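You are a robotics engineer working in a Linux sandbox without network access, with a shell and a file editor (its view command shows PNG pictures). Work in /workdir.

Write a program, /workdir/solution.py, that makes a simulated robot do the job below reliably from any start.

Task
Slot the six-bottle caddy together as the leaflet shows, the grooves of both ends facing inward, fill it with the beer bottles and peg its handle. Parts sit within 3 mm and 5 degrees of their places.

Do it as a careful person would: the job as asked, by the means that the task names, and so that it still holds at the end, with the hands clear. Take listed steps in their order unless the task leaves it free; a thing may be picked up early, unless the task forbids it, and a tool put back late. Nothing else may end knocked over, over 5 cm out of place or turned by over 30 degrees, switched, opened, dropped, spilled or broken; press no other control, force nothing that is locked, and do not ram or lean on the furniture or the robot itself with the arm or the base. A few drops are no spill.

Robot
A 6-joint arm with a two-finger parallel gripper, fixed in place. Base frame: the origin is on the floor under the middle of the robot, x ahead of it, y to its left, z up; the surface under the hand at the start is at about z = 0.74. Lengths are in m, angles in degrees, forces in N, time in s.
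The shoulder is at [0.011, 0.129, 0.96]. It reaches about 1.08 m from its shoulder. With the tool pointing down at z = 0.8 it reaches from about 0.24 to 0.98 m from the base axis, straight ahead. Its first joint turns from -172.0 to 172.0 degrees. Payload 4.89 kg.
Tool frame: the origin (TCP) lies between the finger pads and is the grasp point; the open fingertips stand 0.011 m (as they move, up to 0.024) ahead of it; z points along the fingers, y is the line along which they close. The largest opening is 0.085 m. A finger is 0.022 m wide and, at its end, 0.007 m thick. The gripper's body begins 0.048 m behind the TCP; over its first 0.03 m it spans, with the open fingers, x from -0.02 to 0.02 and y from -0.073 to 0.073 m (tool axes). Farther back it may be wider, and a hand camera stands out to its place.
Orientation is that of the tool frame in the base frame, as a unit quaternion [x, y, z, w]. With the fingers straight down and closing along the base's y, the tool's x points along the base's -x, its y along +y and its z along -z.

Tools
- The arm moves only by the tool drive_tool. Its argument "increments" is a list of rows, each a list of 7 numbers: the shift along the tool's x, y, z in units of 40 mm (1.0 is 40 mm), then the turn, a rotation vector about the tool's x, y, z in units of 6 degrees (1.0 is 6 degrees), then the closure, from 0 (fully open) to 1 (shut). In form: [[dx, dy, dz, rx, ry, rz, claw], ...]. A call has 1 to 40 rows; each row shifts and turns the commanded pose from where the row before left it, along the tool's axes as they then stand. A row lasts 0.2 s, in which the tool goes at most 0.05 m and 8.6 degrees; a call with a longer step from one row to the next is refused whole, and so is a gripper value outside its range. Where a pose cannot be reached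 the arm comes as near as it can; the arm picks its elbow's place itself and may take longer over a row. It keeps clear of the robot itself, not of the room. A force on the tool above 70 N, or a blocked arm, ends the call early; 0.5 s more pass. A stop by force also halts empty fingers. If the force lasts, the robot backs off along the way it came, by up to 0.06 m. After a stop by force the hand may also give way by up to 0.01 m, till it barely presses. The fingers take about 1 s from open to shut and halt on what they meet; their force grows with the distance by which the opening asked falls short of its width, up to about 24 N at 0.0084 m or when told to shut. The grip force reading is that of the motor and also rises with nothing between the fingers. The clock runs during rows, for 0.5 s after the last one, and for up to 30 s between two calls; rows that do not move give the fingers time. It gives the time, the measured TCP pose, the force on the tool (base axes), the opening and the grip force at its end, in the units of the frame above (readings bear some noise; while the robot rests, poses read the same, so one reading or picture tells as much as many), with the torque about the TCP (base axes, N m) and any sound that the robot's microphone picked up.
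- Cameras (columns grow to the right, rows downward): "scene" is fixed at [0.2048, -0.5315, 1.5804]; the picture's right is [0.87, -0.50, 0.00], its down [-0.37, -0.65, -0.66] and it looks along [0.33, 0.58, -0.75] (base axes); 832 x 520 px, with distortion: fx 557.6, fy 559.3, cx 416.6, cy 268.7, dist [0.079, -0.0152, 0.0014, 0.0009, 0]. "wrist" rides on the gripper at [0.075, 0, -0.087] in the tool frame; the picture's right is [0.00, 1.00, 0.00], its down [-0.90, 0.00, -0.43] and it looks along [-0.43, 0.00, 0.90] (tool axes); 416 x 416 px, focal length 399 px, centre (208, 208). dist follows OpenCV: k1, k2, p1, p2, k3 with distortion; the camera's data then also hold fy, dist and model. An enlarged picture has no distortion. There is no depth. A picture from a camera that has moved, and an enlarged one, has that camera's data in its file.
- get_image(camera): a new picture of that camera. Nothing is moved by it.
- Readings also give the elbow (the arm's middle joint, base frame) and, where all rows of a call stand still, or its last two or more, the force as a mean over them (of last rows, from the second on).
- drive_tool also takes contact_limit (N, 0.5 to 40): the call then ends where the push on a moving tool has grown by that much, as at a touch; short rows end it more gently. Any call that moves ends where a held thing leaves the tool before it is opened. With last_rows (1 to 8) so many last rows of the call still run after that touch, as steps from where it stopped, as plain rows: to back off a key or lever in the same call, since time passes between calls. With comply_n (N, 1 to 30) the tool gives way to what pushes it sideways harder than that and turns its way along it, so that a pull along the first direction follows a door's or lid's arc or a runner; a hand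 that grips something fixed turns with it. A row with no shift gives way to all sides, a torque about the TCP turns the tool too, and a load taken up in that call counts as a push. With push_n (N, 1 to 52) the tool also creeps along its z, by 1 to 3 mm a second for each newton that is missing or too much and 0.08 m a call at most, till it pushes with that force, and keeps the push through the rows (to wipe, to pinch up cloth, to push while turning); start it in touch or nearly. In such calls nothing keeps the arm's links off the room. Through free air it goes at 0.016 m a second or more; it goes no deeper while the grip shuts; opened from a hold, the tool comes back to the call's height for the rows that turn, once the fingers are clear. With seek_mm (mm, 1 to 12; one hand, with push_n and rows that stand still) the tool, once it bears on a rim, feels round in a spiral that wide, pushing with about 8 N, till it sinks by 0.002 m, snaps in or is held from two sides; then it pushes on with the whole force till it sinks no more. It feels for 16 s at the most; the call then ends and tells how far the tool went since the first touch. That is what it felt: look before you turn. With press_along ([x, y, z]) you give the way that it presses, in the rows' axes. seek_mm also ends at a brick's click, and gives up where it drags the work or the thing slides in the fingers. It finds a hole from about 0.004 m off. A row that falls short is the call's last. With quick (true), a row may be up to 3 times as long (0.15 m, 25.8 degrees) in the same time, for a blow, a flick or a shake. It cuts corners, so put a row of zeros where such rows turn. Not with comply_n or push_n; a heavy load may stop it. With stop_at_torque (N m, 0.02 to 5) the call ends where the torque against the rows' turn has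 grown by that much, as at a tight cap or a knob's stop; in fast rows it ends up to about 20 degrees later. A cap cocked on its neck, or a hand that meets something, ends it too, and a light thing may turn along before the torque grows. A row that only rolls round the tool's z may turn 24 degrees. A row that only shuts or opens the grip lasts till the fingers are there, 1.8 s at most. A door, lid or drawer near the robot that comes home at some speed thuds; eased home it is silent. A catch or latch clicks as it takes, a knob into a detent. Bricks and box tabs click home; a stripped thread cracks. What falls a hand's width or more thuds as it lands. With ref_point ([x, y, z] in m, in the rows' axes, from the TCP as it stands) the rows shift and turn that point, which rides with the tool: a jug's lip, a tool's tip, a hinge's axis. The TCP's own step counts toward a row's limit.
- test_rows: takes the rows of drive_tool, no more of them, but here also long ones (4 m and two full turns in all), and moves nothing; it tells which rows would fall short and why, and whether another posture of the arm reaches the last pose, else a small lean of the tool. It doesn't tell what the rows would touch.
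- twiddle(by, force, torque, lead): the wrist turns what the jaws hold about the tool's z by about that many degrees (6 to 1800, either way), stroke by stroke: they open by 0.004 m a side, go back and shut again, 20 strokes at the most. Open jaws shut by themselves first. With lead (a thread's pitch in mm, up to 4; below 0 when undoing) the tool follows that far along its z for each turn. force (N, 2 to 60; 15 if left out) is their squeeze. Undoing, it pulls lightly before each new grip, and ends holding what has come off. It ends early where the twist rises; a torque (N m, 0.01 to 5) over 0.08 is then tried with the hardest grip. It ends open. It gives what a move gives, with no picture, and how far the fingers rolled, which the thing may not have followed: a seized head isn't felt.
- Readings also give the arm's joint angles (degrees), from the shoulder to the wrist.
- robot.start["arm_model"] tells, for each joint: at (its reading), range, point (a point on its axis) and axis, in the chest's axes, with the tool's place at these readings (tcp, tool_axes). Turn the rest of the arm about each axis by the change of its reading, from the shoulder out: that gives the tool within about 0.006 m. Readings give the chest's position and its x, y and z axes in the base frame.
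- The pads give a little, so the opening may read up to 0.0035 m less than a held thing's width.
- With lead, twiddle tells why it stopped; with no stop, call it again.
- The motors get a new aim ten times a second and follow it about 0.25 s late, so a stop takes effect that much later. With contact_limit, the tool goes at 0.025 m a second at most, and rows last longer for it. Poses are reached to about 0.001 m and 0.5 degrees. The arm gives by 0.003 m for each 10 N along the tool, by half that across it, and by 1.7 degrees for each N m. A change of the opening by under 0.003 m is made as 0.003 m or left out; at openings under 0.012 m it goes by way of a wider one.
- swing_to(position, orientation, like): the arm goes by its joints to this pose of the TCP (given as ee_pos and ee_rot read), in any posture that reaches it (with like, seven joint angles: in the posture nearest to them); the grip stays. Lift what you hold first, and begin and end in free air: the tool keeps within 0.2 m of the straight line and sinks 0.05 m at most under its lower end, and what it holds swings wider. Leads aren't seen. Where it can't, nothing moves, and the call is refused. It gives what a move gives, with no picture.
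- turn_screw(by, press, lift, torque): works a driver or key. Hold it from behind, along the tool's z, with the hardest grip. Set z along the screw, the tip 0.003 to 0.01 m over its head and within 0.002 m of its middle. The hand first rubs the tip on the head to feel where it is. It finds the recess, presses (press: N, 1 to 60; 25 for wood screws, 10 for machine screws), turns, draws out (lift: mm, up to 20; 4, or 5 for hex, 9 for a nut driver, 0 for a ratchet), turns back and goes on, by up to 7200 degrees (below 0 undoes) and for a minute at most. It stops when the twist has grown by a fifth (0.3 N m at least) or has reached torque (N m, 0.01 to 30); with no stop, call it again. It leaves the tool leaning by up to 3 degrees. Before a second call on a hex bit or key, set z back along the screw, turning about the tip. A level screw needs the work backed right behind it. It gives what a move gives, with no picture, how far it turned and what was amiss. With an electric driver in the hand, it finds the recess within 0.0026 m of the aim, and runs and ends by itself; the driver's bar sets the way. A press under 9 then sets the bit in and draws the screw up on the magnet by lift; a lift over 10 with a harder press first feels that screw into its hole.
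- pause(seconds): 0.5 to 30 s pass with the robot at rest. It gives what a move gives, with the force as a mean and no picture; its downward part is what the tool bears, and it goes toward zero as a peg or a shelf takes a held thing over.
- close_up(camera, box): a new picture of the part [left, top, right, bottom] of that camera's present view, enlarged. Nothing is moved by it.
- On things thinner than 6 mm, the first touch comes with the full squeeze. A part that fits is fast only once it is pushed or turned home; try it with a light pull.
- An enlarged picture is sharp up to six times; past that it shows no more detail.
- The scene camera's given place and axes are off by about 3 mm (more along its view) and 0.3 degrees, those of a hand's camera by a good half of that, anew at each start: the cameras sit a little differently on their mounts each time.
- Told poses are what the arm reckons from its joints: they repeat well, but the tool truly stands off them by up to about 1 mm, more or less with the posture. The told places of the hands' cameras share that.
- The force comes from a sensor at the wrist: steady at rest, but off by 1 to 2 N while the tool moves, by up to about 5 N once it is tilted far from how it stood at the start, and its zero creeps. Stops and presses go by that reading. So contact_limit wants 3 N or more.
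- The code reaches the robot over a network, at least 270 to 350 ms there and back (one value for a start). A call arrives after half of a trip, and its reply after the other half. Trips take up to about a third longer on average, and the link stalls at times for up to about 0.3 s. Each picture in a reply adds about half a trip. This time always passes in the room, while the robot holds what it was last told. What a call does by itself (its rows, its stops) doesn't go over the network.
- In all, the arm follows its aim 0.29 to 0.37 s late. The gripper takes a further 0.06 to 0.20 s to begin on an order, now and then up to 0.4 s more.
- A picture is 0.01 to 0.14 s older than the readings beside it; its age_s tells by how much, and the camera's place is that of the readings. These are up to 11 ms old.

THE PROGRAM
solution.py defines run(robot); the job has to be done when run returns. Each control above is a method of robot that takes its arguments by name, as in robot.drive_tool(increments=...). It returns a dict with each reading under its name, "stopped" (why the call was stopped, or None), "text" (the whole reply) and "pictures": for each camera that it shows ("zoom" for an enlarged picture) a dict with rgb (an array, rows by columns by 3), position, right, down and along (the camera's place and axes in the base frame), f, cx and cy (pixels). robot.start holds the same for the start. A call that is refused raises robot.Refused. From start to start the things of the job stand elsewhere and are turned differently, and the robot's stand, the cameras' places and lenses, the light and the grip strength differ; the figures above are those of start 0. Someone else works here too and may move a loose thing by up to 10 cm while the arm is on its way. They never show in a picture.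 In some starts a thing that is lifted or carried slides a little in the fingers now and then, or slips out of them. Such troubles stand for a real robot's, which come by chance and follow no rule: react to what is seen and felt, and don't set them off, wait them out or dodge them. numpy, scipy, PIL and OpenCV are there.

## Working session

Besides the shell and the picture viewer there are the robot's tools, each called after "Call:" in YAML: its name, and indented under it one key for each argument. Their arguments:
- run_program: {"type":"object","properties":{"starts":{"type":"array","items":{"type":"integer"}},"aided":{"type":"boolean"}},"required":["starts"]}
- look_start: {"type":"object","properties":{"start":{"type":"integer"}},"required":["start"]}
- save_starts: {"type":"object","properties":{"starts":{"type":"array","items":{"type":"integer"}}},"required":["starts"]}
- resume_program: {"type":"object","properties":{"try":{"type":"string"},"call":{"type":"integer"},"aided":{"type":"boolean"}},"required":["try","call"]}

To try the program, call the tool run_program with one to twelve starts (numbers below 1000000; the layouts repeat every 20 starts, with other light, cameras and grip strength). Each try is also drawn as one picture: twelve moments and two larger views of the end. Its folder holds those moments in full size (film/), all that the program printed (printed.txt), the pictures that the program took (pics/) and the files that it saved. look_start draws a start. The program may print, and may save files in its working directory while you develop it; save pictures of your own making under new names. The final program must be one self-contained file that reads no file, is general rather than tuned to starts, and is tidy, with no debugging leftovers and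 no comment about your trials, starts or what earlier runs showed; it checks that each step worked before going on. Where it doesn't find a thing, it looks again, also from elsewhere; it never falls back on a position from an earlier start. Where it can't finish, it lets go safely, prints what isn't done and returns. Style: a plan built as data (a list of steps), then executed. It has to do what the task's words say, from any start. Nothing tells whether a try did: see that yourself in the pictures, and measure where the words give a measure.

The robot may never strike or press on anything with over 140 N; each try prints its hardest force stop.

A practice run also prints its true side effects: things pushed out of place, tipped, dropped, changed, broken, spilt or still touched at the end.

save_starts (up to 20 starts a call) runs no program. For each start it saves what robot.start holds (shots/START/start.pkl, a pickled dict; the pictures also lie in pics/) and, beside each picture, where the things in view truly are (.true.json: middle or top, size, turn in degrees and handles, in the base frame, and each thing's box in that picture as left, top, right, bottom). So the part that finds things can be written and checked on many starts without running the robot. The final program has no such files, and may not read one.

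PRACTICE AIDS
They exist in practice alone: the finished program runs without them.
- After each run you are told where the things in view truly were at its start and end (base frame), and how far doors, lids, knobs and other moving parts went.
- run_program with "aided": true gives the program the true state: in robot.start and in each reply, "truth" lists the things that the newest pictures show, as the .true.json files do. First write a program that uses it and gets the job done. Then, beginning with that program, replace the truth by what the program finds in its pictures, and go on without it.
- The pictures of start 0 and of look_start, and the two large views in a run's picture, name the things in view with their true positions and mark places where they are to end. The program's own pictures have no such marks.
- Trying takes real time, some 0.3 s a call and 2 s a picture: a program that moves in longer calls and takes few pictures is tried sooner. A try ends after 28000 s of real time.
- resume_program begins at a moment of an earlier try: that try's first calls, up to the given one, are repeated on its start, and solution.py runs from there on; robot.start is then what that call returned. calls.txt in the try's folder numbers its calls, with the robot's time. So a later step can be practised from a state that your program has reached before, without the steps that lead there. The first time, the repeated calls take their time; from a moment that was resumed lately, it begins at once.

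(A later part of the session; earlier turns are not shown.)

```bash
cd /workdir && wc -l src/*.py dev/* && cat src/a_geometry.py src/b_shapes.py
```

```text
   69 src/a_geometry.py
  194 src/b_shapes.py
  202 src/c_vision.py
  150 src/d_arm.py
   99 src/e_room.py
   55 src/f_parts.py
  341 src/g_job.py
   23 src/h_plan.py
   48 dev/base.py
    6 dev/build.sh
   22 dev/cal1.py
   16 dev/cal2.py
   69 dev/debug.py
   82 dev/dims.py
   31 dev/feas.py
   16 dev/lib.py
   19 dev/show.py
   40 dev/t1.py
   35 dev/t2.py
   43 dev/t3.py
   17 dev/t4.py
   40 dev/tcommon.py
   34 dev/util.py
 1651 total
"""Builds the six-bottle caddy, fills it and pegs its handle.

Lengths are in mm and angles in degrees; a pose is a 4 x 4 matrix.
"""
from dataclasses import dataclass, field
from functools import lru_cache
from itertools import product

import cv2
import numpy as np
from scipy.spatial import ConvexHull
from scipy.spatial.transform import Rotation


# ---------------------------------------------------------------- poses

def pose(x=0.0, y=0.0, z=0.0, yaw=0.0):
    return motion([x, y, z, 0, 0, yaw])


def motion(v):
    """The pose of a shift v[:3] and a rotation vector v[3:]."""
    T = np.eye(4)
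    T[:3, :3] = cv2.Rodrigues(np.radians(np.array(v[3:6], float)))[0]
    T[:3, 3] = v[:3]
    return T


def vector(T):
    return np.r_[T[:3, 3], Rotation.from_matrix(T[:3, :3]).as_rotvec(degrees=True)]


def inverse(T):
    inv = np.eye(4)
    inv[:3, :3] = T[:3, :3].T
    inv[:3, 3] = -T[:3, :3].T @ T[:3, 3]
    return inv


def apply(T, points):
    return np.asarray(points, float) @ T[:3, :3].T + T[:3, 3]


def shifted(T, shift):
    moved = T.copy()
    moved[:3, 3] += shift
    return moved


def along(T, x=0.0, y=0.0, z=0.0):
    """T shifted along its own axes."""
    return T @ pose(x, y, z)


def heading(T):
    return np.degrees(np.arctan2(T[1, 0], T[0, 0]))


def wrap(angle, period=360.0):
    return (angle + period / 2) % period - period / 2


def unit(v):
    return v / np.linalg.norm(v, axis=-1, keepdims=True)


UP = np.array([0.0, 0.0, 1.0])


# ---------------------------------------------------------------- shapes

class Shape:
    """Straight edges and round sections about z to look for, and convex solids that block and hide."""

    def __init__(self):
        self.edges, self.tubes, self.solids = [], [], []
        self.skin = np.zeros((0, 3))

    def line(self, *points):
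        self.edges += [np.array(pair, float) for pair in zip(points, points[1:])]
        return self

    def loop(self, *points):
        return self.line(*points, points[0])

    def rim(self, xs, ys, z):
        return self.loop((xs[0], ys[0], z), (xs[1], ys[0], z), (xs[1], ys[1], z), (xs[0], ys[1], z))

    def ring(self, radius, z, x=0.0, y=0.0):
        return self.loop(*(circle(radius * 1.005, z, 24) + [x, y, 0]))

    def solid(self, points):
        hull = ConvexHull(points)
        self.solids.append(np.unique(hull.equations.round(6), axis=0))
        sides = hull.points[np.concatenate([hull.simplices[:, pair] for pair in ([0, 1], [1, 2], [2, 0])])]
        skin = np.concatenate([self.skin, hull.points, spaced(sides, 7.0)[0]])
        self.skin = skin[np.unique(np.floor(skin / 6), axis=0, return_index=True)[1]]
        return self

    def block(self, xs, ys, zs):
        return self.solid(list(product(xs, ys, zs)))

    def box(self, xs, ys, zs):
        """A block with the edges of its top and sides."""
        self.rim(xs, ys, zs[1])
        for x, y in product(xs, ys):
            self.line((x, y, zs[0]), (x, y, zs[1]))
        return self.block(xs, ys, zs)

    def tube(self, low, high, outlined=True):
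        """A round section between two (radius, z) pairs."""
        if outlined:
            self.tubes.append((low, high))
        return self.solid(np.concatenate([circle(*low, 12), circle(*high, 12)]))

    def add(self, other, T):
        self.edges += [apply(T, edge) for edge in other.edges]
        self.solids += [planes @ inverse(T) for planes in other.solids]
        self.skin = np.concatenate([self.skin, apply(T, other.skin)])
        return self

    def outline(self, spacing, eye):
        """Points along the edges and along the round sections' outlines as seen from eye, with tangents."""
        edges = list(self.edges)
        for low, high in self.tubes:
            slope = (high[0] - low[0]) / (high[1] - low[1])
            share = (low[0] + slope * (eye[2] - low[1])) / max(np.hypot(*eye[:2]), 1e-6)
            if abs(share) < 0.9:
                for a in np.arctan2(eye[1], eye[0]) + np.arccos(share) * np.array([-1, 1]):
                    edges.append(np.array([(r * np.cos(a), r * np.sin(a), z) for r, z in (low, high)]))
        return spaced(np.array(edges), spacing)


def spaced(edges, spacing):
    spans = edges[:, 1] - edges[:, 0]
    counts = np.maximum(1, (np.linalg.norm(spans, axis=1) / spacing).astype(int))
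    index = np.repeat(np.arange(len(edges)), counts)
    share = (np.arange(len(index)) - np.repeat(np.cumsum(counts) - counts, counts) + 0.5) / counts[index]
    return edges[index, 0] + share[:, None] * spans[index], unit(spans)[index]


def circle(radius, z, count):
    turn = np.arange(count) * 2 * np.pi / count
    return np.column_stack([radius * np.cos(turn), radius * np.sin(turn), np.full(count, z)])


def about(half, middle=0.0):
    return middle - half, middle + half


TABLE_Z, FLOOR_Z, TRAY_Z = 740.0, 758.0, 760.0
END_X, GROOVE_Y, NOTCH_X, PEG_X = 102.3, 65.75, 33.6, 116.3
TENON, SHOULDER, HOLE_Z, END_TOP = 15.0, 90.0, 178.0, 203.0
HANDLE_HALF, HANDLE_HEIGHT = 130.3, 19.6


def floor_shape():
    """Origin: the middle of the top face; x runs from end to end."""
    shape = Shape().rim(about(123.1), about(85), 0).block(about(123), about(85), (-18, 0))
    for x in (-END_X, END_X):
        shape.rim(about(6.2, x), about(45.3), 0)
    return shape.rim(about(93.5), about(4.85), 0)


def end_shape():
    """Origin: where the tenon meets the board; the grooves face +x."""
    shape, t = Shape(), 5.8
    half = [(56, SHOULDER), (25, 165.7), (25, 191.8), (14.8, END_TOP)]
    profile = half + [(-y, z) for y, z in half[::-1]]
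    for x in (-t, t):
        shape.line(*[(x, y, z) for y, z in profile])
        shape.loop(*[(x, y * 8.05, HOLE_Z + z * 10.7) for y, z in ((-1, -1), (1, -1), (1, 1), (-1, 1))])
    for side in (-1, 1):
        near, far = side * (GROOVE_Y - 3.55), side * (GROOVE_Y + 3.55)
        top = [(-t, side * 56), (-t, side * 79), (t, side * 79), (t, far), (0.5, far), (0.5, near), (t, near),
               (t, side * 56)]
        shape.line(*[(x, y, SHOULDER) for x, y in top])
        for x, y in top[1:4] + top[6:7]:
            shape.line((x, y, 0), (x, y, SHOULDER))
        shape.line((-t, side * 14.8, END_TOP), (t, side * 14.8, END_TOP))
    shape.block(about(t), about(79), (0, SHOULDER)).block(about(t), about(45), (-TENON, 0))
    shape.solid([(x, y, z) for x in (-t, t) for y, z in profile[:2] + profile[-2:]])
    return shape.solid([(x, y, z) for x in (-t, t) for y, z in profile[1:-1]])


def long_divider_shape():
    """Origin: the middle of the top edge; the notches open upward."""
    shape, xs = Shape(), [-92.7, *about(5.3, -NOTCH_X), *about(5.3, NOTCH_X), 92.7]
    for span in zip(xs[::2], xs[1::2]):
        shape.box(span, about(4.35), (-30, 0))
    for x, y in product(xs[::5], about(4.35)):
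        shape.line((x, y, -30), (x, y, -55))
    return shape.block(xs[::5], about(4.35), (-66, -30))


def short_divider_shape():
    """Origin: the middle of the top edge; the notch opens downward."""
    return Shape().box(about(61.1), about(4.35), (-49, 0)).block(about(61.1), about(4.35), (-60, -49))


def slat_shape():
    """Origin: the middle of the top edge."""
    return Shape().box(about(100.4), about(2.85), (-17, 0)).block(about(100.4), about(2.85), (-28, -17))


def handle_shape():
    """Origin: the middle of the top face."""
    xs, ys = about(HANDLE_HALF), about(7.3)
    shape = Shape().box(xs, ys, (-HANDLE_HEIGHT, 0)).rim(xs, ys, -HANDLE_HEIGHT)
    return shape.ring(4.05, 0, -PEG_X).ring(4.05, 0, PEG_X)


def bottle_shape():
    """Origin: the middle of the cap's top."""
    shape = Shape().ring(14.6, -5.5).tube((14.6, -6), (12.8, 0), False)
    profile = [(26, -166), (26, -85), (23, -67), (15.2, -48), (13.2, -33), (11.5, -6)]
    for low, high in zip(profile, profile[1:]):
        shape.tube(low, high)
    return shape


def peg_shape():
    """Origin: the middle of the head's top."""
    shape = Shape().ring(5.1, 0).tube((6.5, -1.5), (5.1, 0), False)
    return shape.tube((6.5, -28), (6.5, -1.5)).tube((3.5, -43.5), (3.5, -28))


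FLOOR, END, SLAT, HANDLE = floor_shape(), end_shape(), slat_shape(), handle_shape()
LONG_DIVIDER, SHORT_DIVIDER, BOTTLE, PEG = long_divider_shape(), short_divider_shape(), bottle_shape(), peg_shape()
TRAY = Shape().rim(about(154), about(144), 0).block(about(154), about(144), (TABLE_Z - TRAY_Z, 0))
TABLE = Shape().block((330, 1500), about(1200), (-40, 0))


def fingertip(opening):
    """How far the fingertips stand ahead of the TCP."""
    return float(np.interp(opening, [0, 15, 30, 45, 60, 85], [24, 23.8, 22.8, 21, 18.2, 11]))


@lru_cache(maxsize=None)
def fingers(opening, margin=0.0):
    """The fingers and their links in the tool frame."""
    shape, gap, tip = Shape(), opening / 2 - margin / 2, fingertip(opening) + margin
    wide, back = np.interp(opening, [10, 40, 85], [64, 68, 69]), np.interp(opening, [10, 40, 85], [-64, -72, -87])
    finger = [(gap, tip), (gap + 7.5 + margin, tip), (gap + 13 + margin, tip - 14), (gap + 13 + margin, tip - 40),
              (gap, tip - 40)]
    inner = [(gap, tip - 37), (gap + 17, tip - 37), (gap + 17, tip - 48), (20, -80), (6, -80), (6, -58)]
    outer = [(gap + 15, tip - 37), (gap + 33, tip - 41), (gap + 34, tip - 47), (wide, back + 3), (wide, back - 7),
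             (30, -95), (gap + 10, tip - 50)]
    for side, (half, profile) in product((-1, 1), ((11, finger), (19.5, inner), (14, outer))):
        shape.solid([(x, side * y, z) for x in about(half + margin) for y, z in profile])
    return shape


def palm_shape():
    """The gripper's body with its camera, in the tool frame."""
    shape = Shape().block(about(20), about(42), (-85, -48)).tube((40, -200), (40, -76), False)
    shape.block((-59, -35), about(22), (-122, -78)).block((30, 85), about(7), (-130, -98))
    return shape.block((58, 103), about(15), (-118, -73))


PALM = palm_shape()
```

```bash
cd /workdir && cat src/c_vision.py src/d_arm.py
```

```text
# ---------------------------------------------------------------- pictures

class View:
    """One picture with the pose that the robot tells for its camera."""

    def __init__(self, picture):
        self.rgb = np.asarray(picture["rgb"])
        self.f, self.centre = picture["f"], np.array([picture["cx"], picture["cy"]])
        axes = np.column_stack([picture[k] for k in ("right", "down", "along")])
        self.told = np.eye(4)
        self.told[:3, :3] = Rotation.from_matrix(axes).as_matrix()
        self.told[:3, 3] = np.array(picture["position"]) * 1000
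        self.camera, self.tool, self.blockers = self.told, None, []
        self.size = np.array(self.rgb.shape[1::-1])
        self.tone = cv2.GaussianBlur(np.sqrt(self.rgb.astype(np.float32) + 8), (0, 0), 0.7)

    def pixels(self, local):
        return self.centre + self.f * local[..., :2] / np.maximum(local[..., 2:], 1.0)

    def project(self, points):
        return self.pixels(apply(inverse(self.camera), points))

    def inside(self, pixels, margin=4):
        return np.all((pixels > margin) & (pixels < self.size - margin), axis=-1)

    def sample(self, pixels, image=None):
        """The picture's values on a 2-d grid of pixels."""
        grid = (pixels - 0.5).astype(np.float32)
        return cv2.remap(self.tone if image is None else image, grid[..., 0], grid[..., 1],
                         cv2.INTER_LINEAR, borderMode=cv2.BORDER_REPLICATE)


def hidden(points, eye, bodies):
    """Which points lie behind one of the bodies, (shape, pose) pairs, seen from eye."""
    result = np.zeros(len(points), bool)
    for shape, T in bodies:
        inv = inverse(T)
        start, ray = apply(inv, points), apply(inv, eye) - apply(inv, points)
        for planes in shape.solids:
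            depth = start @ planes[:, :3].T + planes[:, 3] + 0.25
            rate = ray @ planes[:, :3].T
            cut = -depth / np.where(np.abs(rate) < 1e-9, 1e-9, rate)
            enter = np.where(rate < 0, cut, 0).max(1)
            leave = np.where(rate >= 0, cut, 1).min(1)
            result |= np.maximum(enter, 0) < np.minimum(leave, 1)
    return result


def visible_edges(view, shape, T, blockers, spacing=7):
    """Points on the shape's edges that the view shows: shape points, pixels, pixel normals, mm per pixel."""
    local = inverse(view.camera) @ T
    scale = max(np.linalg.norm(local[:3, 3]), 150.0) / view.f
    points, tangents = shape.outline(spacing * scale, inverse(local)[:3, 3])
    seen = apply(local, points)
    pixels = view.pixels(seen)
    along = view.pixels(apply(local, points + tangents)) - pixels
    scales = seen[:, 2] / view.f
    keep = view.inside(pixels) & (seen[:, 2] > 20) & (np.linalg.norm(along, axis=1) * scales > 0.25)
    keep[keep] = ~hidden(apply(T, points[keep]), view.camera[:3, 3], [(shape, T)] + list(blockers))
    along = unit(along[keep])
    return points[keep], pixels[keep], np.column_stack([-along[:, 1], along[:, 0]]), scales[keep]


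def find_edges(view, pixels, normals, reach):
    """The offset along each normal of the likeliest picture edge within reach, and its strength."""
    step = max(0.5, reach.max() / 40)
    count = int(np.ceil((reach.max() + 2) / step))
    offsets = np.arange(-count, count + 1) * step
    tangents = np.column_stack([normals[:, 1], -normals[:, 0]])
    line = pixels[:, None] + offsets[None, :, None] * normals[:, None]
    profile = np.mean([view.sample(line + s * tangents[:, None]) for s in (-3, -1.5, 0, 1.5, 3)], axis=0)
    slope = np.linalg.norm(profile[:, 2:] - profile[:, :-2], axis=2) / (2 * step)
    left, mid, right = slope[:, :-2], slope[:, 1:-1], slope[:, 2:]
    offsets = offsets[2:-2]
    near = np.exp(-1.5 * (offsets / reach[:, None]) ** 2) * (np.abs(offsets) <= reach[:, None])
    score = np.where((mid >= left) & (mid > right), np.sqrt(mid) * near, 0)
    rows, best = np.arange(len(pixels)), score.argmax(1)
    a, b, c = left[rows, best], mid[rows, best], right[rows, best]
    fine = np.clip(0.5 * (a - c) / np.minimum(a - 2 * b + c, -1e-6), -0.5, 0.5)
    return offsets[best] + fine * step, np.where(score[rows, best] > 0, b, 0)


@dataclass
class Fit:
    """Fitted values and how sure they are; for each sighting, the edge points in view and those that agree."""
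    values: np.ndarray
    spread: np.ndarray
    shown: np.ndarray
    agreed: np.ndarray
    pose: np.ndarray = None

    def support(self, which=slice(None)):
        return self.agreed[which].sum() / (self.shown[which].sum() + 3)


def adjust(sightings, sigmas, reaches):
    """Finds the values that lay model edges on picture edges.

    A sighting is (view, shape, place, blockers); place(values) is the shape's pose as that view
    sees it. sigmas tell how far each value may be from zero, reaches how far (mm) each round looks.
    """
    sigmas = np.array(sigmas, float)
    free = np.flatnonzero(sigmas > 0)
    values, spread = np.zeros(len(sigmas)), sigmas.copy()
    for reach in reaches:
        found = []
        for k, (view, shape, place, blockers) in enumerate(sightings):
            points, pixels, normals, scales = visible_edges(view, shape, place(values), [*blockers, *view.blockers])
            if len(points):
                offsets, strength = find_edges(view, pixels, normals, np.maximum(reach / scales, 1.5))
                goal = (pixels * normals).sum(1) + offsets
                found.append((view, place, points, normals, goal, scales, strength, np.full(len(goal), k)))
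        if not found:
            return Fit(values, spread, np.zeros(len(sightings)), np.zeros(len(sightings)))

        def misses(v):
            return np.concatenate([((view.project(apply(place(v), points)) * normals).sum(1) - goal) * scales
                                   for view, place, points, normals, goal, scales, _, _ in found])

        scales, strength, owner = (np.concatenate([f[k] for f in found]) for k in (5, 6, 7))
        trust = np.clip((strength - 0.04) / 0.2, 0, 1)
        noise = np.hypot(0.15, 0.35 * scales)
        miss = misses(values)
        slopes = np.column_stack([(misses(values + 0.01 * np.eye(len(values))[k]) - miss) / 0.01 for k in free])
        change = np.zeros(len(free))
        for width in (1.0, 0.6, 0.4, 0.3, 0.3, 0.3):
            rest = miss + slopes @ change
            weight = trust / (1 + (rest / np.maximum(width * reach, noise)) ** 2) ** 2 / noise ** 2 / 6
            normal = slopes.T @ (slopes * weight[:, None]) + np.diag(sigmas[free] ** -2)
            change = -np.linalg.solve(normal, slopes.T @ (weight * miss) + values[free] / sigmas[free] ** 2)
        values[free] += change
    spread[free] = np.sqrt(np.diag(np.linalg.inv(normal)))
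    agree = (np.abs(miss + slopes @ change) < np.hypot(0.5, 0.8 * scales)) * np.clip(2 * trust, 0, 1)
    return Fit(values, spread, *(np.bincount(owner, w, len(sightings)) for w in (np.ones(len(owner)), agree)))


NEAR, WIDE = (2.5, 1.5, 1, 0.8), (8, 5, 3, 2, 1.2, 0.8)


def fit_pose(views, shape, guess, sigmas, blockers=(), reaches=WIDE):
    """The pose near guess at which the shape matches the views; sigmas are in the shape's own axes."""
    def place(values):
        return guess @ motion(values)

    fit = adjust([(view, shape, place, blockers) for view in views], sigmas, reaches)
    fit.pose = place(fit.values)
    return fit


def edge_field(view, xs, ys, z, cell):
    """How strongly and in which direction edges run on the level z, as doubled-angle vectors on a grid."""
    fine = [(v[:, None] + np.array([-1, 0, 1]) * cell / 3).ravel().astype(np.float32) for v in (xs, ys)]
    to_camera = inverse(view.camera).astype(np.float32)
    pixels = view.pixels(fine[0][:, None, None] * to_camera[:3, 0] + fine[1][None, :, None] * to_camera[:3, 1]
                         + z * to_camera[:3, 2] + to_camera[:3, 3])
    image = view.sample(pixels)
    dx, dy = cv2.Sobel(image, -1, 0, 1, scale=0.125), cv2.Sobel(image, -1, 1, 0, scale=0.125)
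    xx, yy, xy = (np.einsum("ijk,ijk->ij", a, b) for a, b in ((dx, dx), (dy, dy), (dx, dy)))
    weight = view.inside(pixels) / (xx + yy + 0.06)
    doubled = np.dstack([(yy - xx) * weight, -2 * xy * weight]).astype(np.float32)
    return cv2.GaussianBlur(doubled, (0, 0), 2.0)[1::3, 1::3]


def search(views, shape, stances, xs, ys, cell, count=6):
    """The poses, out of the stances moved anywhere within xs and ys, at which the views best show the shape."""
    pad = int(max(np.abs(apply(T, shape.skin)[:, :2]).max() for T in stances) / cell) + 2
    grid = [np.arange(low - pad * cell, high + (pad + 1) * cell, cell) for low, high in (xs, ys)]
    rows, columns = (len(g) - 2 * pad for g in grid)
    middle = np.array([np.mean(xs), np.mean(ys), 0])
    fields, found = {}, []
    for stance in stances:
        score, T = np.zeros((rows, columns), np.float32), shifted(stance, middle)
        for view in views:
            eye = view.camera[:3, 3]
            points, tangents = shape.outline(2.5 * cell, apply(inverse(T), eye))
            points, tangents = apply(T, points), tangents @ T[:3, :3].T
            keep = ~hidden(points, eye, [(shape, T)])
            for point, tangent in zip(points[keep], tangents[keep]):
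                level = round(point[2] / cell) * cell
                if (view, level) not in fields:
                    fields[view, level] = edge_field(view, *grid, level, cell)
                slant = (point - eye) / (point[2] - eye[2])
                i, j = np.clip(np.round((point - middle + slant * (level - point[2]))[:2] / cell).astype(int) + pad,
                               0, 2 * pad)
                angle = 2 * np.arctan2(*(tangent - slant * tangent[2])[1::-1])
                patch = fields[view, level][i:i + rows, j:j + columns]
                score += patch[..., 0] * np.float32(np.cos(angle)) + patch[..., 1] * np.float32(np.sin(angle))
        peaks = np.argwhere(score == cv2.dilate(score, np.ones((7, 7))))
        for i, j in peaks[np.argsort(-score[tuple(peaks.T)])[:count]]:
            found.append((score[i, j], shifted(stance, [grid[0][i + pad], grid[1][j + pad], 0])))
    best = []
    for _, T in sorted(found, key=lambda pair: -pair[0]):
        if len(best) < count and all(travel(shape, T, other) > 4 * cell for other in best):
            best.append(T)
    return best


def travel(shape, A, B):
    """The farthest that any point of the shape lies apart between two poses."""
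    return np.linalg.norm(apply(A, shape.skin) - apply(B, shape.skin), axis=1).max()


# ---------------------------------------------------------------- the arm

DOWN = np.diag([-1.0, 1.0, -1.0, 1.0])
MOUNT = np.array([[0, -0.9027, -0.4303, 75.0], [1, 0, 0, 0], [0, -0.4303, 0.9027, -87.4], [0, 0, 0, 1]])
BASE = np.array([60.0, 0.0, 960.0])
UPPER_ARM, FOREARM, WRIST_SIDE, WRIST_STEP, HAND_LENGTH = 425.0, 392.0, 134.0, 99.8, 242.0
LINK_RADIUS, FULL_OPENING, SENSOR_BACK = 55.0, 85.0, 142.0


def tool_pose(position, yaw=0.0, lean=0.0):
    """Fingers down, closing along the yawed y, the camera at -x; a lean above zero points them away from it."""
    return pose(*position, yaw) @ DOWN @ motion([0, 0, 0, 0, -lean, 0])


def wrist_axes(position, pointing):
    """The wrist's place from the base, the axis of the shoulder and that of the middle wrist joint."""
    wrist = position - HAND_LENGTH * pointing - BASE
    swing = np.arctan2(wrist[1], wrist[0]) - np.arcsin(min(1.0, WRIST_SIDE / np.hypot(*wrist[:2])))
    across = np.array([-np.sin(swing), np.cos(swing), 0])
    return wrist, across, unit(np.cross(pointing, across))


def roll(T):
    """The last joint's angle."""
    middle = wrist_axes(T[:3, 3], T[:3, 2])[2]
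    return np.degrees(np.arctan2(middle @ T[:3, 1], -middle @ T[:3, 0]))


def rolled(position, pointing, angle):
    """The tool pose with the last joint at that angle."""
    T, x = pose(*position), -wrist_axes(position, pointing)[2]
    T[:3, :3] = np.column_stack([x, np.cross(pointing, x), pointing])
    return T @ pose(yaw=angle)


def skeleton(T):
    """The corners of the arm from the shoulder to the hand; None where the pose is out of easy reach."""
    wrist, across, middle = wrist_axes(T[:3, 3], T[:3, 2])
    tip, ahead = wrist - WRIST_STEP * middle, np.cross(across, UP)
    span = np.hypot(tip @ ahead, tip[2])
    if not 230 < span < 806 or tip @ ahead < 90 or abs(roll(T)) > 168 or abs(across @ T[:3, 2]) > 0.9:
        return None
    rise = np.arctan2(tip[2], tip @ ahead) + np.arccos((UPPER_ARM ** 2 + span ** 2 - FOREARM ** 2) / (2 * UPPER_ARM * span))
    elbow, side = UPPER_ARM * (np.cos(rise) * ahead + np.sin(rise) * UP), WRIST_SIDE * across
    return BASE + np.array([side, elbow + side, elbow, tip - side, tip, wrist, wrist + 60 * T[:3, 2]])


def robot_bodies(T, opening):
    """The whole robot as it hides things from a camera that stands apart."""
    links, corners = Shape(), skeleton(T)
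    if corners is not None:
        cube = np.array(list(product(about(LINK_RADIUS), repeat=3)))
        for a, b in zip(corners, corners[1:]):
            links.solids.append(ConvexHull(np.concatenate([a + cube, b + cube])).equations)
    return [(fingers(round(opening), 2.0), T), (PALM, T), (links, np.eye(4))]


def between(A, B, step=40.0, turn=7.0):
    """Evenly spaced poses after A up to B."""
    change = vector(inverse(A) @ B)
    count = max(1, int(np.ceil(max(np.linalg.norm(change[:3]) / step, np.linalg.norm(change[3:]) / turn))))
    return [A @ motion(change * k / count) for k in range(1, count + 1)]


def arc(A, B):
    """Poses after A up to B that swing round the base and keep the last joint within its range."""
    def state(T):
        out = T[:3, 3] - BASE
        return np.r_[np.hypot(*out[:2]), np.arctan2(out[1], out[0]), out[2], roll(T), T[:3, 2]]

    a, b = state(A), state(B)
    count = int(np.linalg.norm((b - a) / [30, 30 / a[0], 30, 6, 0.1, 0.1, 0.1])) + 1
    states = (a + (b - a) * k / count for k in range(1, count))
    return [rolled(BASE + [s[0] * np.cos(s[1]), s[0] * np.sin(s[1]), s[2]], unit(s[4:]), s[3]) for s in states] + [B]


class Arm:
    """Moves the tool and takes pictures; poses are in the frame in which the hand camera is placed."""

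    def __init__(self, robot):
        self.robot, self.reply = robot, {}
        self.pose, self.offset = np.eye(4), np.zeros(3)
        self.hand_fix, self.scene_fix = np.eye(4), np.eye(4)
        self.asked = FULL_OPENING
        self.scene = robot.start["pictures"]["scene"]
        self.note(robot.start)
        self.hand_view(robot.start["pictures"]["wrist"], 1.0)

    def note(self, reply):
        self.pose = self.pose.copy()
        if list(reply["ee_rot"]) != list(self.reply.get("ee_rot", ())):
            self.pose[:3, :3] = Rotation.from_quat(reply["ee_rot"]).as_matrix()
        self.pose[:3, 3] = np.array(reply["ee_pos"]) * 1000 + self.offset
        self.force = np.array(reply["contact_force"])
        self.torque = reply["wrist_torque"] + np.cross(self.pose[:3, 2] * SENSOR_BACK / 1000, self.force)
        self.width, self.reply = reply["width"] * 1000, reply

    def drive(self, path, **options):
        """Runs the tool through the poses of path, one row each; tells why it stopped early, if it did."""
        claw = float(np.clip(1 - self.asked / FULL_OPENING, 0, 1))
        rows = [[*map(float, vector(inverse(a) @ b) / [40, 40, 40, 6, 6, 6]), claw]
                for a, b in zip([self.pose] + path, path)]
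        for first in range(0, len(rows), 40):
            self.note(self.robot.drive_tool(increments=rows[first:first + 40], **options))
            if self.reply["stopped"]:
                break
        return self.reply["stopped"]

    def move(self, target, step=10.0, **options):
        return self.drive(between(self.pose, target, step, step / 4), **options)

    def shift(self, offset, step=10.0, **options):
        return self.move(shifted(self.pose, offset), step, **options)

    def grip(self, opening):
        self.asked = opening
        self.drive([self.pose])

    def hand_view(self, picture, gain=0.2):
        view = View(picture)
        view.camera, view.tool = view.told @ self.hand_fix, view.told @ inverse(MOUNT)
        view.blockers = [(fingers(round(self.width), 2.0), view.tool)]
        self.offset += gain * (view.tool[:3, 3] - np.array(self.reply["ee_pos"]) * 1000 - self.offset)
        self.pose = view.tool
        return view

    def zoom(self, camera, pixels, size, least):
        """An enlarged picture of the square round the pixels, in a picture of that size."""
        low, high = pixels.min(0), pixels.max(0)
        side = int(np.clip((high - low).max() * 1.1, least, min(size)))
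        corner = np.clip((low + high - side) / 2, 0, np.array(size) - side).astype(int)
        return self.robot.close_up(camera=camera, box=[*map(int, corner), *map(int, corner + side)])["pictures"]["zoom"]

    def look(self, points=None, least=110):
        """A picture from the hand camera, enlarged round the points if there are any."""
        if points is None:
            return self.hand_view(self.robot.get_image(camera="wrist")["pictures"]["wrist"])
        local = apply(inverse(self.pose @ MOUNT @ self.hand_fix), points)
        pixels = np.clip(208 + 399.2 * local[:, :2] / np.maximum(local[:, 2:], 1), 0, 416)
        return self.hand_view(self.zoom("wrist", pixels, (416, 416), least))

    def look_from_afar(self, points):
        """An enlarged picture of the points from the scene camera."""
        whole = View(self.scene)
        whole.camera = self.scene_fix @ whole.told
        view = View(self.zoom("scene", whole.project(points), whole.size, 80))
        view.camera, view.blockers = self.scene_fix @ view.told, robot_bodies(self.pose, self.width)
        return view
```

```bash
cd /workdir && cat src/e_room.py src/f_parts.py src/h_plan.py dev/build.sh dev/debug.py dev/show.py
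```

```text
# ---------------------------------------------------------------- routes

CRUISE_Z = 1010.0


@dataclass(eq=False)
class Thing:
    shape: Shape
    pose: np.ndarray
    kind: object = None
    seat: np.ndarray = None


class Room:
    """What stands where, and ways for the hand through it; a load is a thing with its pose in the tool frame."""

    def __init__(self):
        self.things = [Thing(TABLE, pose(z=TABLE_Z))]

    def add(self, *fields):
        self.things.append(Thing(*fields))
        return self.things[-1]

    def bodies(self, *but):
        return [(thing.shape, thing.pose) for thing in self.things if thing not in but]

    def gaps(self, poses, opening, load=None, but=(), most=40.0):
        """For each tool pose, how far robot and load stay from everything; below zero in touch or out of reach."""
        skin = np.concatenate([PALM.skin, fingers(round(opening)).skin]
                              + ([apply(load[1], load[0].shape.skin)] if load else []))
        bodies = [(shape, inverse(T), apply(T, shape.skin))
                  for shape, T in self.bodies(*but, *(load or ())[:1])]
        lows, highs = (np.array([pick(points, axis=0) for _, _, points in bodies]) for pick in (np.min, np.max))
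        result = np.full(len(poses), most)
        for k, T in enumerate(poses):
            corners = skeleton(T)
            if corners is None:
                result[k] = -1000
                continue
            links = spaced(np.stack([corners[2:-1], corners[3:]], 1), 30.0)[0]
            for points, radius in ((apply(T, skin), 0), (links, LINK_RADIUS)):
                reach = most + radius
                for b in np.flatnonzero(np.all((lows < points.max(0) + reach) & (highs > points.min(0) - reach), 1)):
                    near = points[np.all((points > lows[b] - reach) & (points < highs[b] + reach), 1)]
                    local = apply(bodies[b][1], near).T
                    for planes in bodies[b][0].solids if len(near) else ():
                        result[k] = min(result[k], (planes[:, :3] @ local + planes[:, 3:]).max(0).min() - radius)
        return result

    def route(self, start, goal, opening, load=None):
        """Rows from start to goal, high above the table where the reach allows, and slower close to things."""
        ends = self.gaps([start, goal], opening, load)
        if ends[1] < 0:
            return None
        for stops in self.detours(start, goal, load):
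            path = [start]
            for stop in stops + [goal]:
                path += arc(path[-1], stop) if travel(PALM, path[-1], stop) > 0.01 else []
            if any(skeleton(T) is None for T in path[1:]):
                continue
            gaps = self.gaps(path, opening, load)
            aside = np.array([[np.hypot(*(T - end)[:2, 3]) + abs(roll(T) - roll(end)) for end in (start, goal)]
                              for T in path])
            if np.all(gaps >= np.minimum(15, (np.minimum(ends - 1, 1.5) + 0.3 * aside).min(1))):
                steps = np.clip(np.minimum(gaps[:-1], gaps[1:]), 8, 40)
                return [T for a, b, step in zip(path, path[1:], steps) for T in between(a, b, step, step / 5)] + [goal]
        return None

    def detours(self, start, goal, load):
        """Lists of stops between start and goal, the plainest first."""
        if travel(PALM, start, goal) < 100:
            yield []
        skin = np.concatenate([fingers(0).skin] + ([apply(load[1], load[0].shape.skin)] if load else []))
        hang = max(T[2, 3] - apply(T, skin)[:, 2].min() for T in (start, goal))
        lowest = max(start[2, 3], goal[2, 3])
        heights = [*np.arange(CRUISE_Z + hang, lowest, -30), lowest]
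        for height, inward in product(heights, (0, 100, 200)):
            first, last = (raised(T, height) for T in (start, goal))
            yield [first, drawn_in(first, height, inward), drawn_in(last, height, inward), last]


def raised(T, height):
    """T lifted toward that height as far as the arm reaches."""
    for z in np.arange(height, T[2, 3], -10):
        if skeleton(lifted := shifted(T, UP * (z - T[2, 3]))) is not None:
            return lifted
    return T


def drawn_in(T, height, least):
    """T at that height, drawn toward the base by least or as much more as the arm needs."""
    inward = unit((BASE - T[:3, 3]) * [1, 1, 0])
    for way in range(least, 400, 10):
        moved = rolled(T[:3, 3] + inward * way + UP * (height - T[2, 3]), T[:3, 2], roll(T))
        if skeleton(moved) is not None:
            return moved
    return T


# ---------------------------------------------------------------- the parts

@dataclass(eq=False)
class Kind:
    """How one kind of part is handled."""
    name: str
    shape: Shape
    width: float      # between the pads
    opening: float    # of the fingers as they come and go
    grips: list       # tool poses in the part's frame, the best first
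    turns: tuple      # turns about z that leave the part the same
    lift: float       # takes it clear of its tray
    tips: np.ndarray  # its leading corners
    push: float       # seats it, in N


def grips(x, depth, leans, yaws=(0,)):
    """Tool poses with the fingertips that deep below the part's origin."""
    return [along(tool_pose([x, 0, -depth], yaw, lean), z=-fingertip(10)) for lean in leans for yaw in yaws]


def corners(xs, ys, z):
    return np.array(list(product(xs, ys, [z])), float)


ROUND, LEANS = tuple(range(0, 360, 30)), (0, -15, 15, -28, 28)
ENDS = Kind("end", END, 12, 34, grips(0, 42 - END_TOP, (*LEANS, -40, 40), (90, -90)), (0,), 26,
            corners([0], about(45), -TENON), 10)
MAPLE, RED = (Kind(name, SLAT, 6, 22, grips(-28, 14, LEANS), (0, 180), 16, corners(about(100), [0], -28), 5)
              for name in ("maple slat", "red slat"))
LONG = Kind("long divider", LONG_DIVIDER, 9, 26, grips(15, 24, LEANS), (0, 180), 16, corners(about(93), [0], -66), 8)
SHORT = Kind("short divider", SHORT_DIVIDER, 9, 18, grips(20, 12, (-25,)) + grips(-20, 12, (25,)), (0, 180), 16,
             corners(about(40), [0], -60), 5)
BOTTLES = Kind("bottle", BOTTLE, 29, 48, grips(0, 22, LEANS), ROUND, 14, corners([0], [0], -166), 8)
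HANDLES = Kind("handle", HANDLE, 14.6, 26, grips(-22, 15, (25, 12, 0)) + grips(-22, 15, (0, -15), (180,)), (0, 180), 20,
               corners([HANDLE_HALF], [0], -HANDLE_HEIGHT / 2), 0)
PEGS = Kind("peg", PEG, 13, 28, grips(0, 11, (0,)), ROUND, 26, corners([0], [0], -43.5), 12)

# What each tray holds, in the frame of the middle of its top.
BOARD_TRAY = ([(MAPLE, pose(41, y, 19)) for y in range(-102, 69, 34)]
              + [(LONG, pose(-138, 0, 57, 90)), (SHORT, pose(-94, -73, 51, 90)), (SHORT, pose(-94, 73, 51, 90)),
                 (ENDS, pose(59, 118, 0, -90))])
BOTTLE_TRAY = ([(BOTTLES, pose(x, y, 160)) for y in (18, -58) for x in (-101, -1, 99)]
               + [(HANDLES, pose(-1, 121, 29)), (ENDS, pose(59, -126, 0, 90))])
PEG_HOLES = [pose(x, 78, 28) for x in (-51, 49)]


def assembly(members):
    """One shape out of (shape, pose) pairs."""
    whole = Shape()
    for shape, T in members:
        whole.add(shape, T)
    return whole


# ---------------------------------------------------------------- the plan

# The leaflet stands behind the caddy and leans back; this wedge, placed by the caddy's floor, holds it.
LEAFLET = Shape().solid([(x, y, z) for y in about(230) for x, z in ((145, 0), (400, 0), (210, 250), (400, 250))])


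def slats(kind, layer):
    return [(kind.name, Job.place, kind, pose(0, y, 28 * layer), [(SHOULDER - 28 * (layer - 1), (0.9, 0.5, 0))])
            for y in about(GROOVE_Y)]


PLAN = [
    ("find the parts", Job.survey),
    *[("end", Job.place, ENDS, pose(x, 0, 0, yaw), [(TENON, (0.55, 0.9, 0))]) for x, yaw in ((END_X, 180), (-END_X, 0))],
    *slats(MAPLE, 1), *slats(RED, 2), *slats(MAPLE, 3),
    ("long divider", Job.place, LONG, pose(0, 0, 60), [(END_TOP + 6, (3, 9, 0)), (6, (0.6, 0.45, 0))]),
    *[("short divider", Job.place, SHORT, pose(x, 0, 60, 90), [(84, (1.1, 9, 0)), (60, (0.75, 0.75, 0)), (30, (0.75, 0.75, 0))])
      for x in about(NOTCH_X)],
    *[("bottle", Job.place, BOTTLES, pose(x, y, 166), [(165, (3, 3, 0)), (84, (2.5, 2.5, 0)), (60, (2.5, 2.5, 0))])
      for x in (2 * NOTCH_X, 0, -2 * NOTCH_X) for y in about(NOTCH_X)],
]


#!/bin/bash
# usage: build.sh [last step] [run folder, step to resume]
cd /workdir; cat src/[a-h]_*.py dev/debug.py $EXTRA > solution.py
echo "LAST=${1:-99}" >> solution.py
if [ -n "$2" ]; then echo "RESUME=('$2',$3)" >> solution.py; grep -E "^(STEP $3 |END)" runs/$2/log.txt | head -1; else echo "RESUME=None" >> solution.py; fi
python3 -m py_compile solution.py
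# ---- development wrapper
import pickle,sys,os,time,traceback,io
np.set_printoptions(precision=2,suppress=True,linewidth=200)
LOG=open('log.txt','w'); ORDER=open('order.txt','w'); FITS=open('fits.pkl','wb')
def log(*a): print(*a,file=LOG,flush=True)
class Proxy:
    def __init__(s,r,n=0): s.r=r; s.n=n; s.start=r.start
    def __getattr__(s,k):
        f=getattr(s.r,k)
        if k=='Refused': return f
        def g(**kw):
            s.n+=1; out=f(**kw)
            for p in (out.get('pictures') or {}).values(): p['n']=s.n; ORDER.write(f'{s.n}\n'); ORDER.flush()
            if k=='drive_tool':
                rows=np.array(kw['increments']); o={a:b for a,b in kw.items() if a!='increments'}
                snd={a:b for a,b in out.items() if a not in KNOWN}
                log(f"   d{s.n} t{out['time']:.0f} r{len(rows)}",np.round(np.array(out['ee_pos'])*1000,1),'F',np.array(out['contact_force']),'M',np.array(out['wrist_torque'])+np.cross(Rotation.from_quat(out['ee_rot']).as_matrix()[:,2]*.142,out['contact_force']),'w%.1f'%(out['width']*1000),o or '',(out['stopped'] or '')[:60],snd or '',EXTRA(out))
            return out
        return g
KNOWN={'stopped','text','time','ee_pos','ee_rot','contact_force','wrist_torque','width','grip_force','joint angles','elbow','chest position','chest axes','pictures','truth','mean force',"joints allow a turn about the tool's z of"}
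EXTRA=lambda out:''
_vinit=View.__init__
def vinit(s,p): _vinit(s,p); s.n=p.get('n',0)
View.__init__=vinit
_adjust=adjust
def adjust(sightings,sigmas,reaches):
    t=time.time(); f=_adjust(sightings,sigmas,reaches)
    recs=[]
    for v,sh,pl,bl in sightings:
        a=visible_edges(v,sh,pl(f.values),[*bl,*v.blockers]); recs.append((v.n,a[1].astype('f4')))
    pickle.dump(recs,FITS); FITS.flush()
    if len(reaches) and not QUIET: log('  fit',sorted({v.n for v,*_ in sightings}),*[f.values[i:i+6] for i in range(0,len(f.values),6)],'sup',(f.agreed/(f.shown+3)),f.shown.astype(int),'%.1fs'%(time.time()-t))
    return f
QUIET=False
def trace(cls,name,after):
    f=getattr(cls,name)
    def g(s,*a,**k):
        r=f(s,*a,**k); after(s,r,*a,**k); return r
    setattr(cls,name,g)
trace(Job,'feel',lambda s,r,goal,way,level,*a:log('  feel',r,'level %.1f left %.1f'%(level,s.left(goal,way)),'miss',s.miss(goal).ravel()))
trace(Job,'align',lambda s,r,goal,*a:log('  align',s.arm.robot.n,s.miss(goal).ravel()))
trace(Job,'advance',lambda s,r,seat,way,left,*a:log('  advance %.1f -> %.1f'%(left,r)))
trace(Job,'choose',lambda s,r,*a:log('  choose',r[1][:3,3],'grip',[i for i,g in enumerate(r[0].kind.grips) if g is r[2]],'roll',round(roll(r[1]@r[2])),round(roll(r[3]@r[2]))))
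NAMED={k:v for k,v in list(globals().items()) if isinstance(v,(Shape,Kind))}
def save(job,i):
    nm={id(v):k for k,v in NAMED.items()}
    class P(pickle.Pickler):
        def persistent_id(s,o):
            if id(o) in nm: return nm[id(o)]
            if isinstance(o,Proxy): return 'robot'
            if isinstance(o,type) and o.__name__ in ('Job','Arm','Room','Thing','Shape'): return o.__name__
    P(open(f'state{i}.pkl','wb')).dump((job,job.arm.robot.n))
def restore(path,robot):
    class U(pickle.Unpickler):
        def persistent_load(s,k): return robot if k=='robot' else globals()[k]
    job,robot.n=U(open(path,'rb')).load(); return job
def run(robot):
    robot=Proxy(robot); first=0
    if RESUME: job=restore(f'/workdir/runs/{RESUME[0]}/state{RESUME[1]}.pkl',robot); first=RESUME[1]
    else: job=Job(robot)
    t0=time.time()
    for i,(name,action,*args) in list(enumerate(PLAN))[first:LAST]:
        save(job,i); log(f'STEP {i} {name} call {robot.n} real {time.time()-t0:.0f}')
        try: action(job,*args)
        except Exception as e:
            log('FAILED',traceback.format_exc()); print('step',i,name,repr(e)); return
        for p in job.built()[1:]:
            if not hasattr(p,'logged'): p.logged=1; log('  placed',vector(inverse(job.floor.pose@p.seat)@p.pose),'floor',vector(job.floor.pose))
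    save(job,i+1); log(f'END call {robot.n} real {time.time()-t0:.0f}')
# usage: show.py run n [n ...]: pictures with the last fit that used them
import sys,pickle,glob,cv2,numpy as np
run=glob.glob(f'/workdir/runs/{sys.argv[1]}*')[0]; want=[int(a) for a in sys.argv[2:]]
f=open(run+'/fits.pkl','rb'); last={}
while True:
    try: recs=pickle.load(f)
    except Exception: break
    for n in {n for n,_ in recs}: last[n]=[p for m,p in recs if m==n]
order=[int(l) for l in open(run+'/order.txt')]; files=dict(zip(order[::-1],sorted(glob.glob(run+'/pics/*.png'),key=lambda f:int(f.split('/')[-1].split('_')[0]))[::-1]))
ims=[]; k=1.5 if len(want)<=4 else 1
for n in want:
    im=cv2.imread(files[n]); im=cv2.resize(im,None,fx=k,fy=k,interpolation=cv2.INTER_CUBIC)
    for P,c in zip(last.get(n,[]),[(0,255,0),(255,255,0),(255,0,255)]*9):
        for p in P: cv2.circle(im,(int((p[0]*k-.5)*16),int((p[1]*k-.5)*16)),12,c,-1,cv2.LINE_AA,4)
    cv2.putText(im,str(n),(4,16),0,.5,(0,255,255)); ims.append(cv2.resize(im,(int(416*k),)*2))
c=2 if len(want)<=4 else 3
c=min(c,len(ims))
while len(ims)%c: ims.append(np.zeros_like(ims[0]))
cv2.imwrite('/workdir/view/p.png',np.vstack([np.hstack(ims[i:i+c]) for i in range(0,len(ims),c)]))
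```

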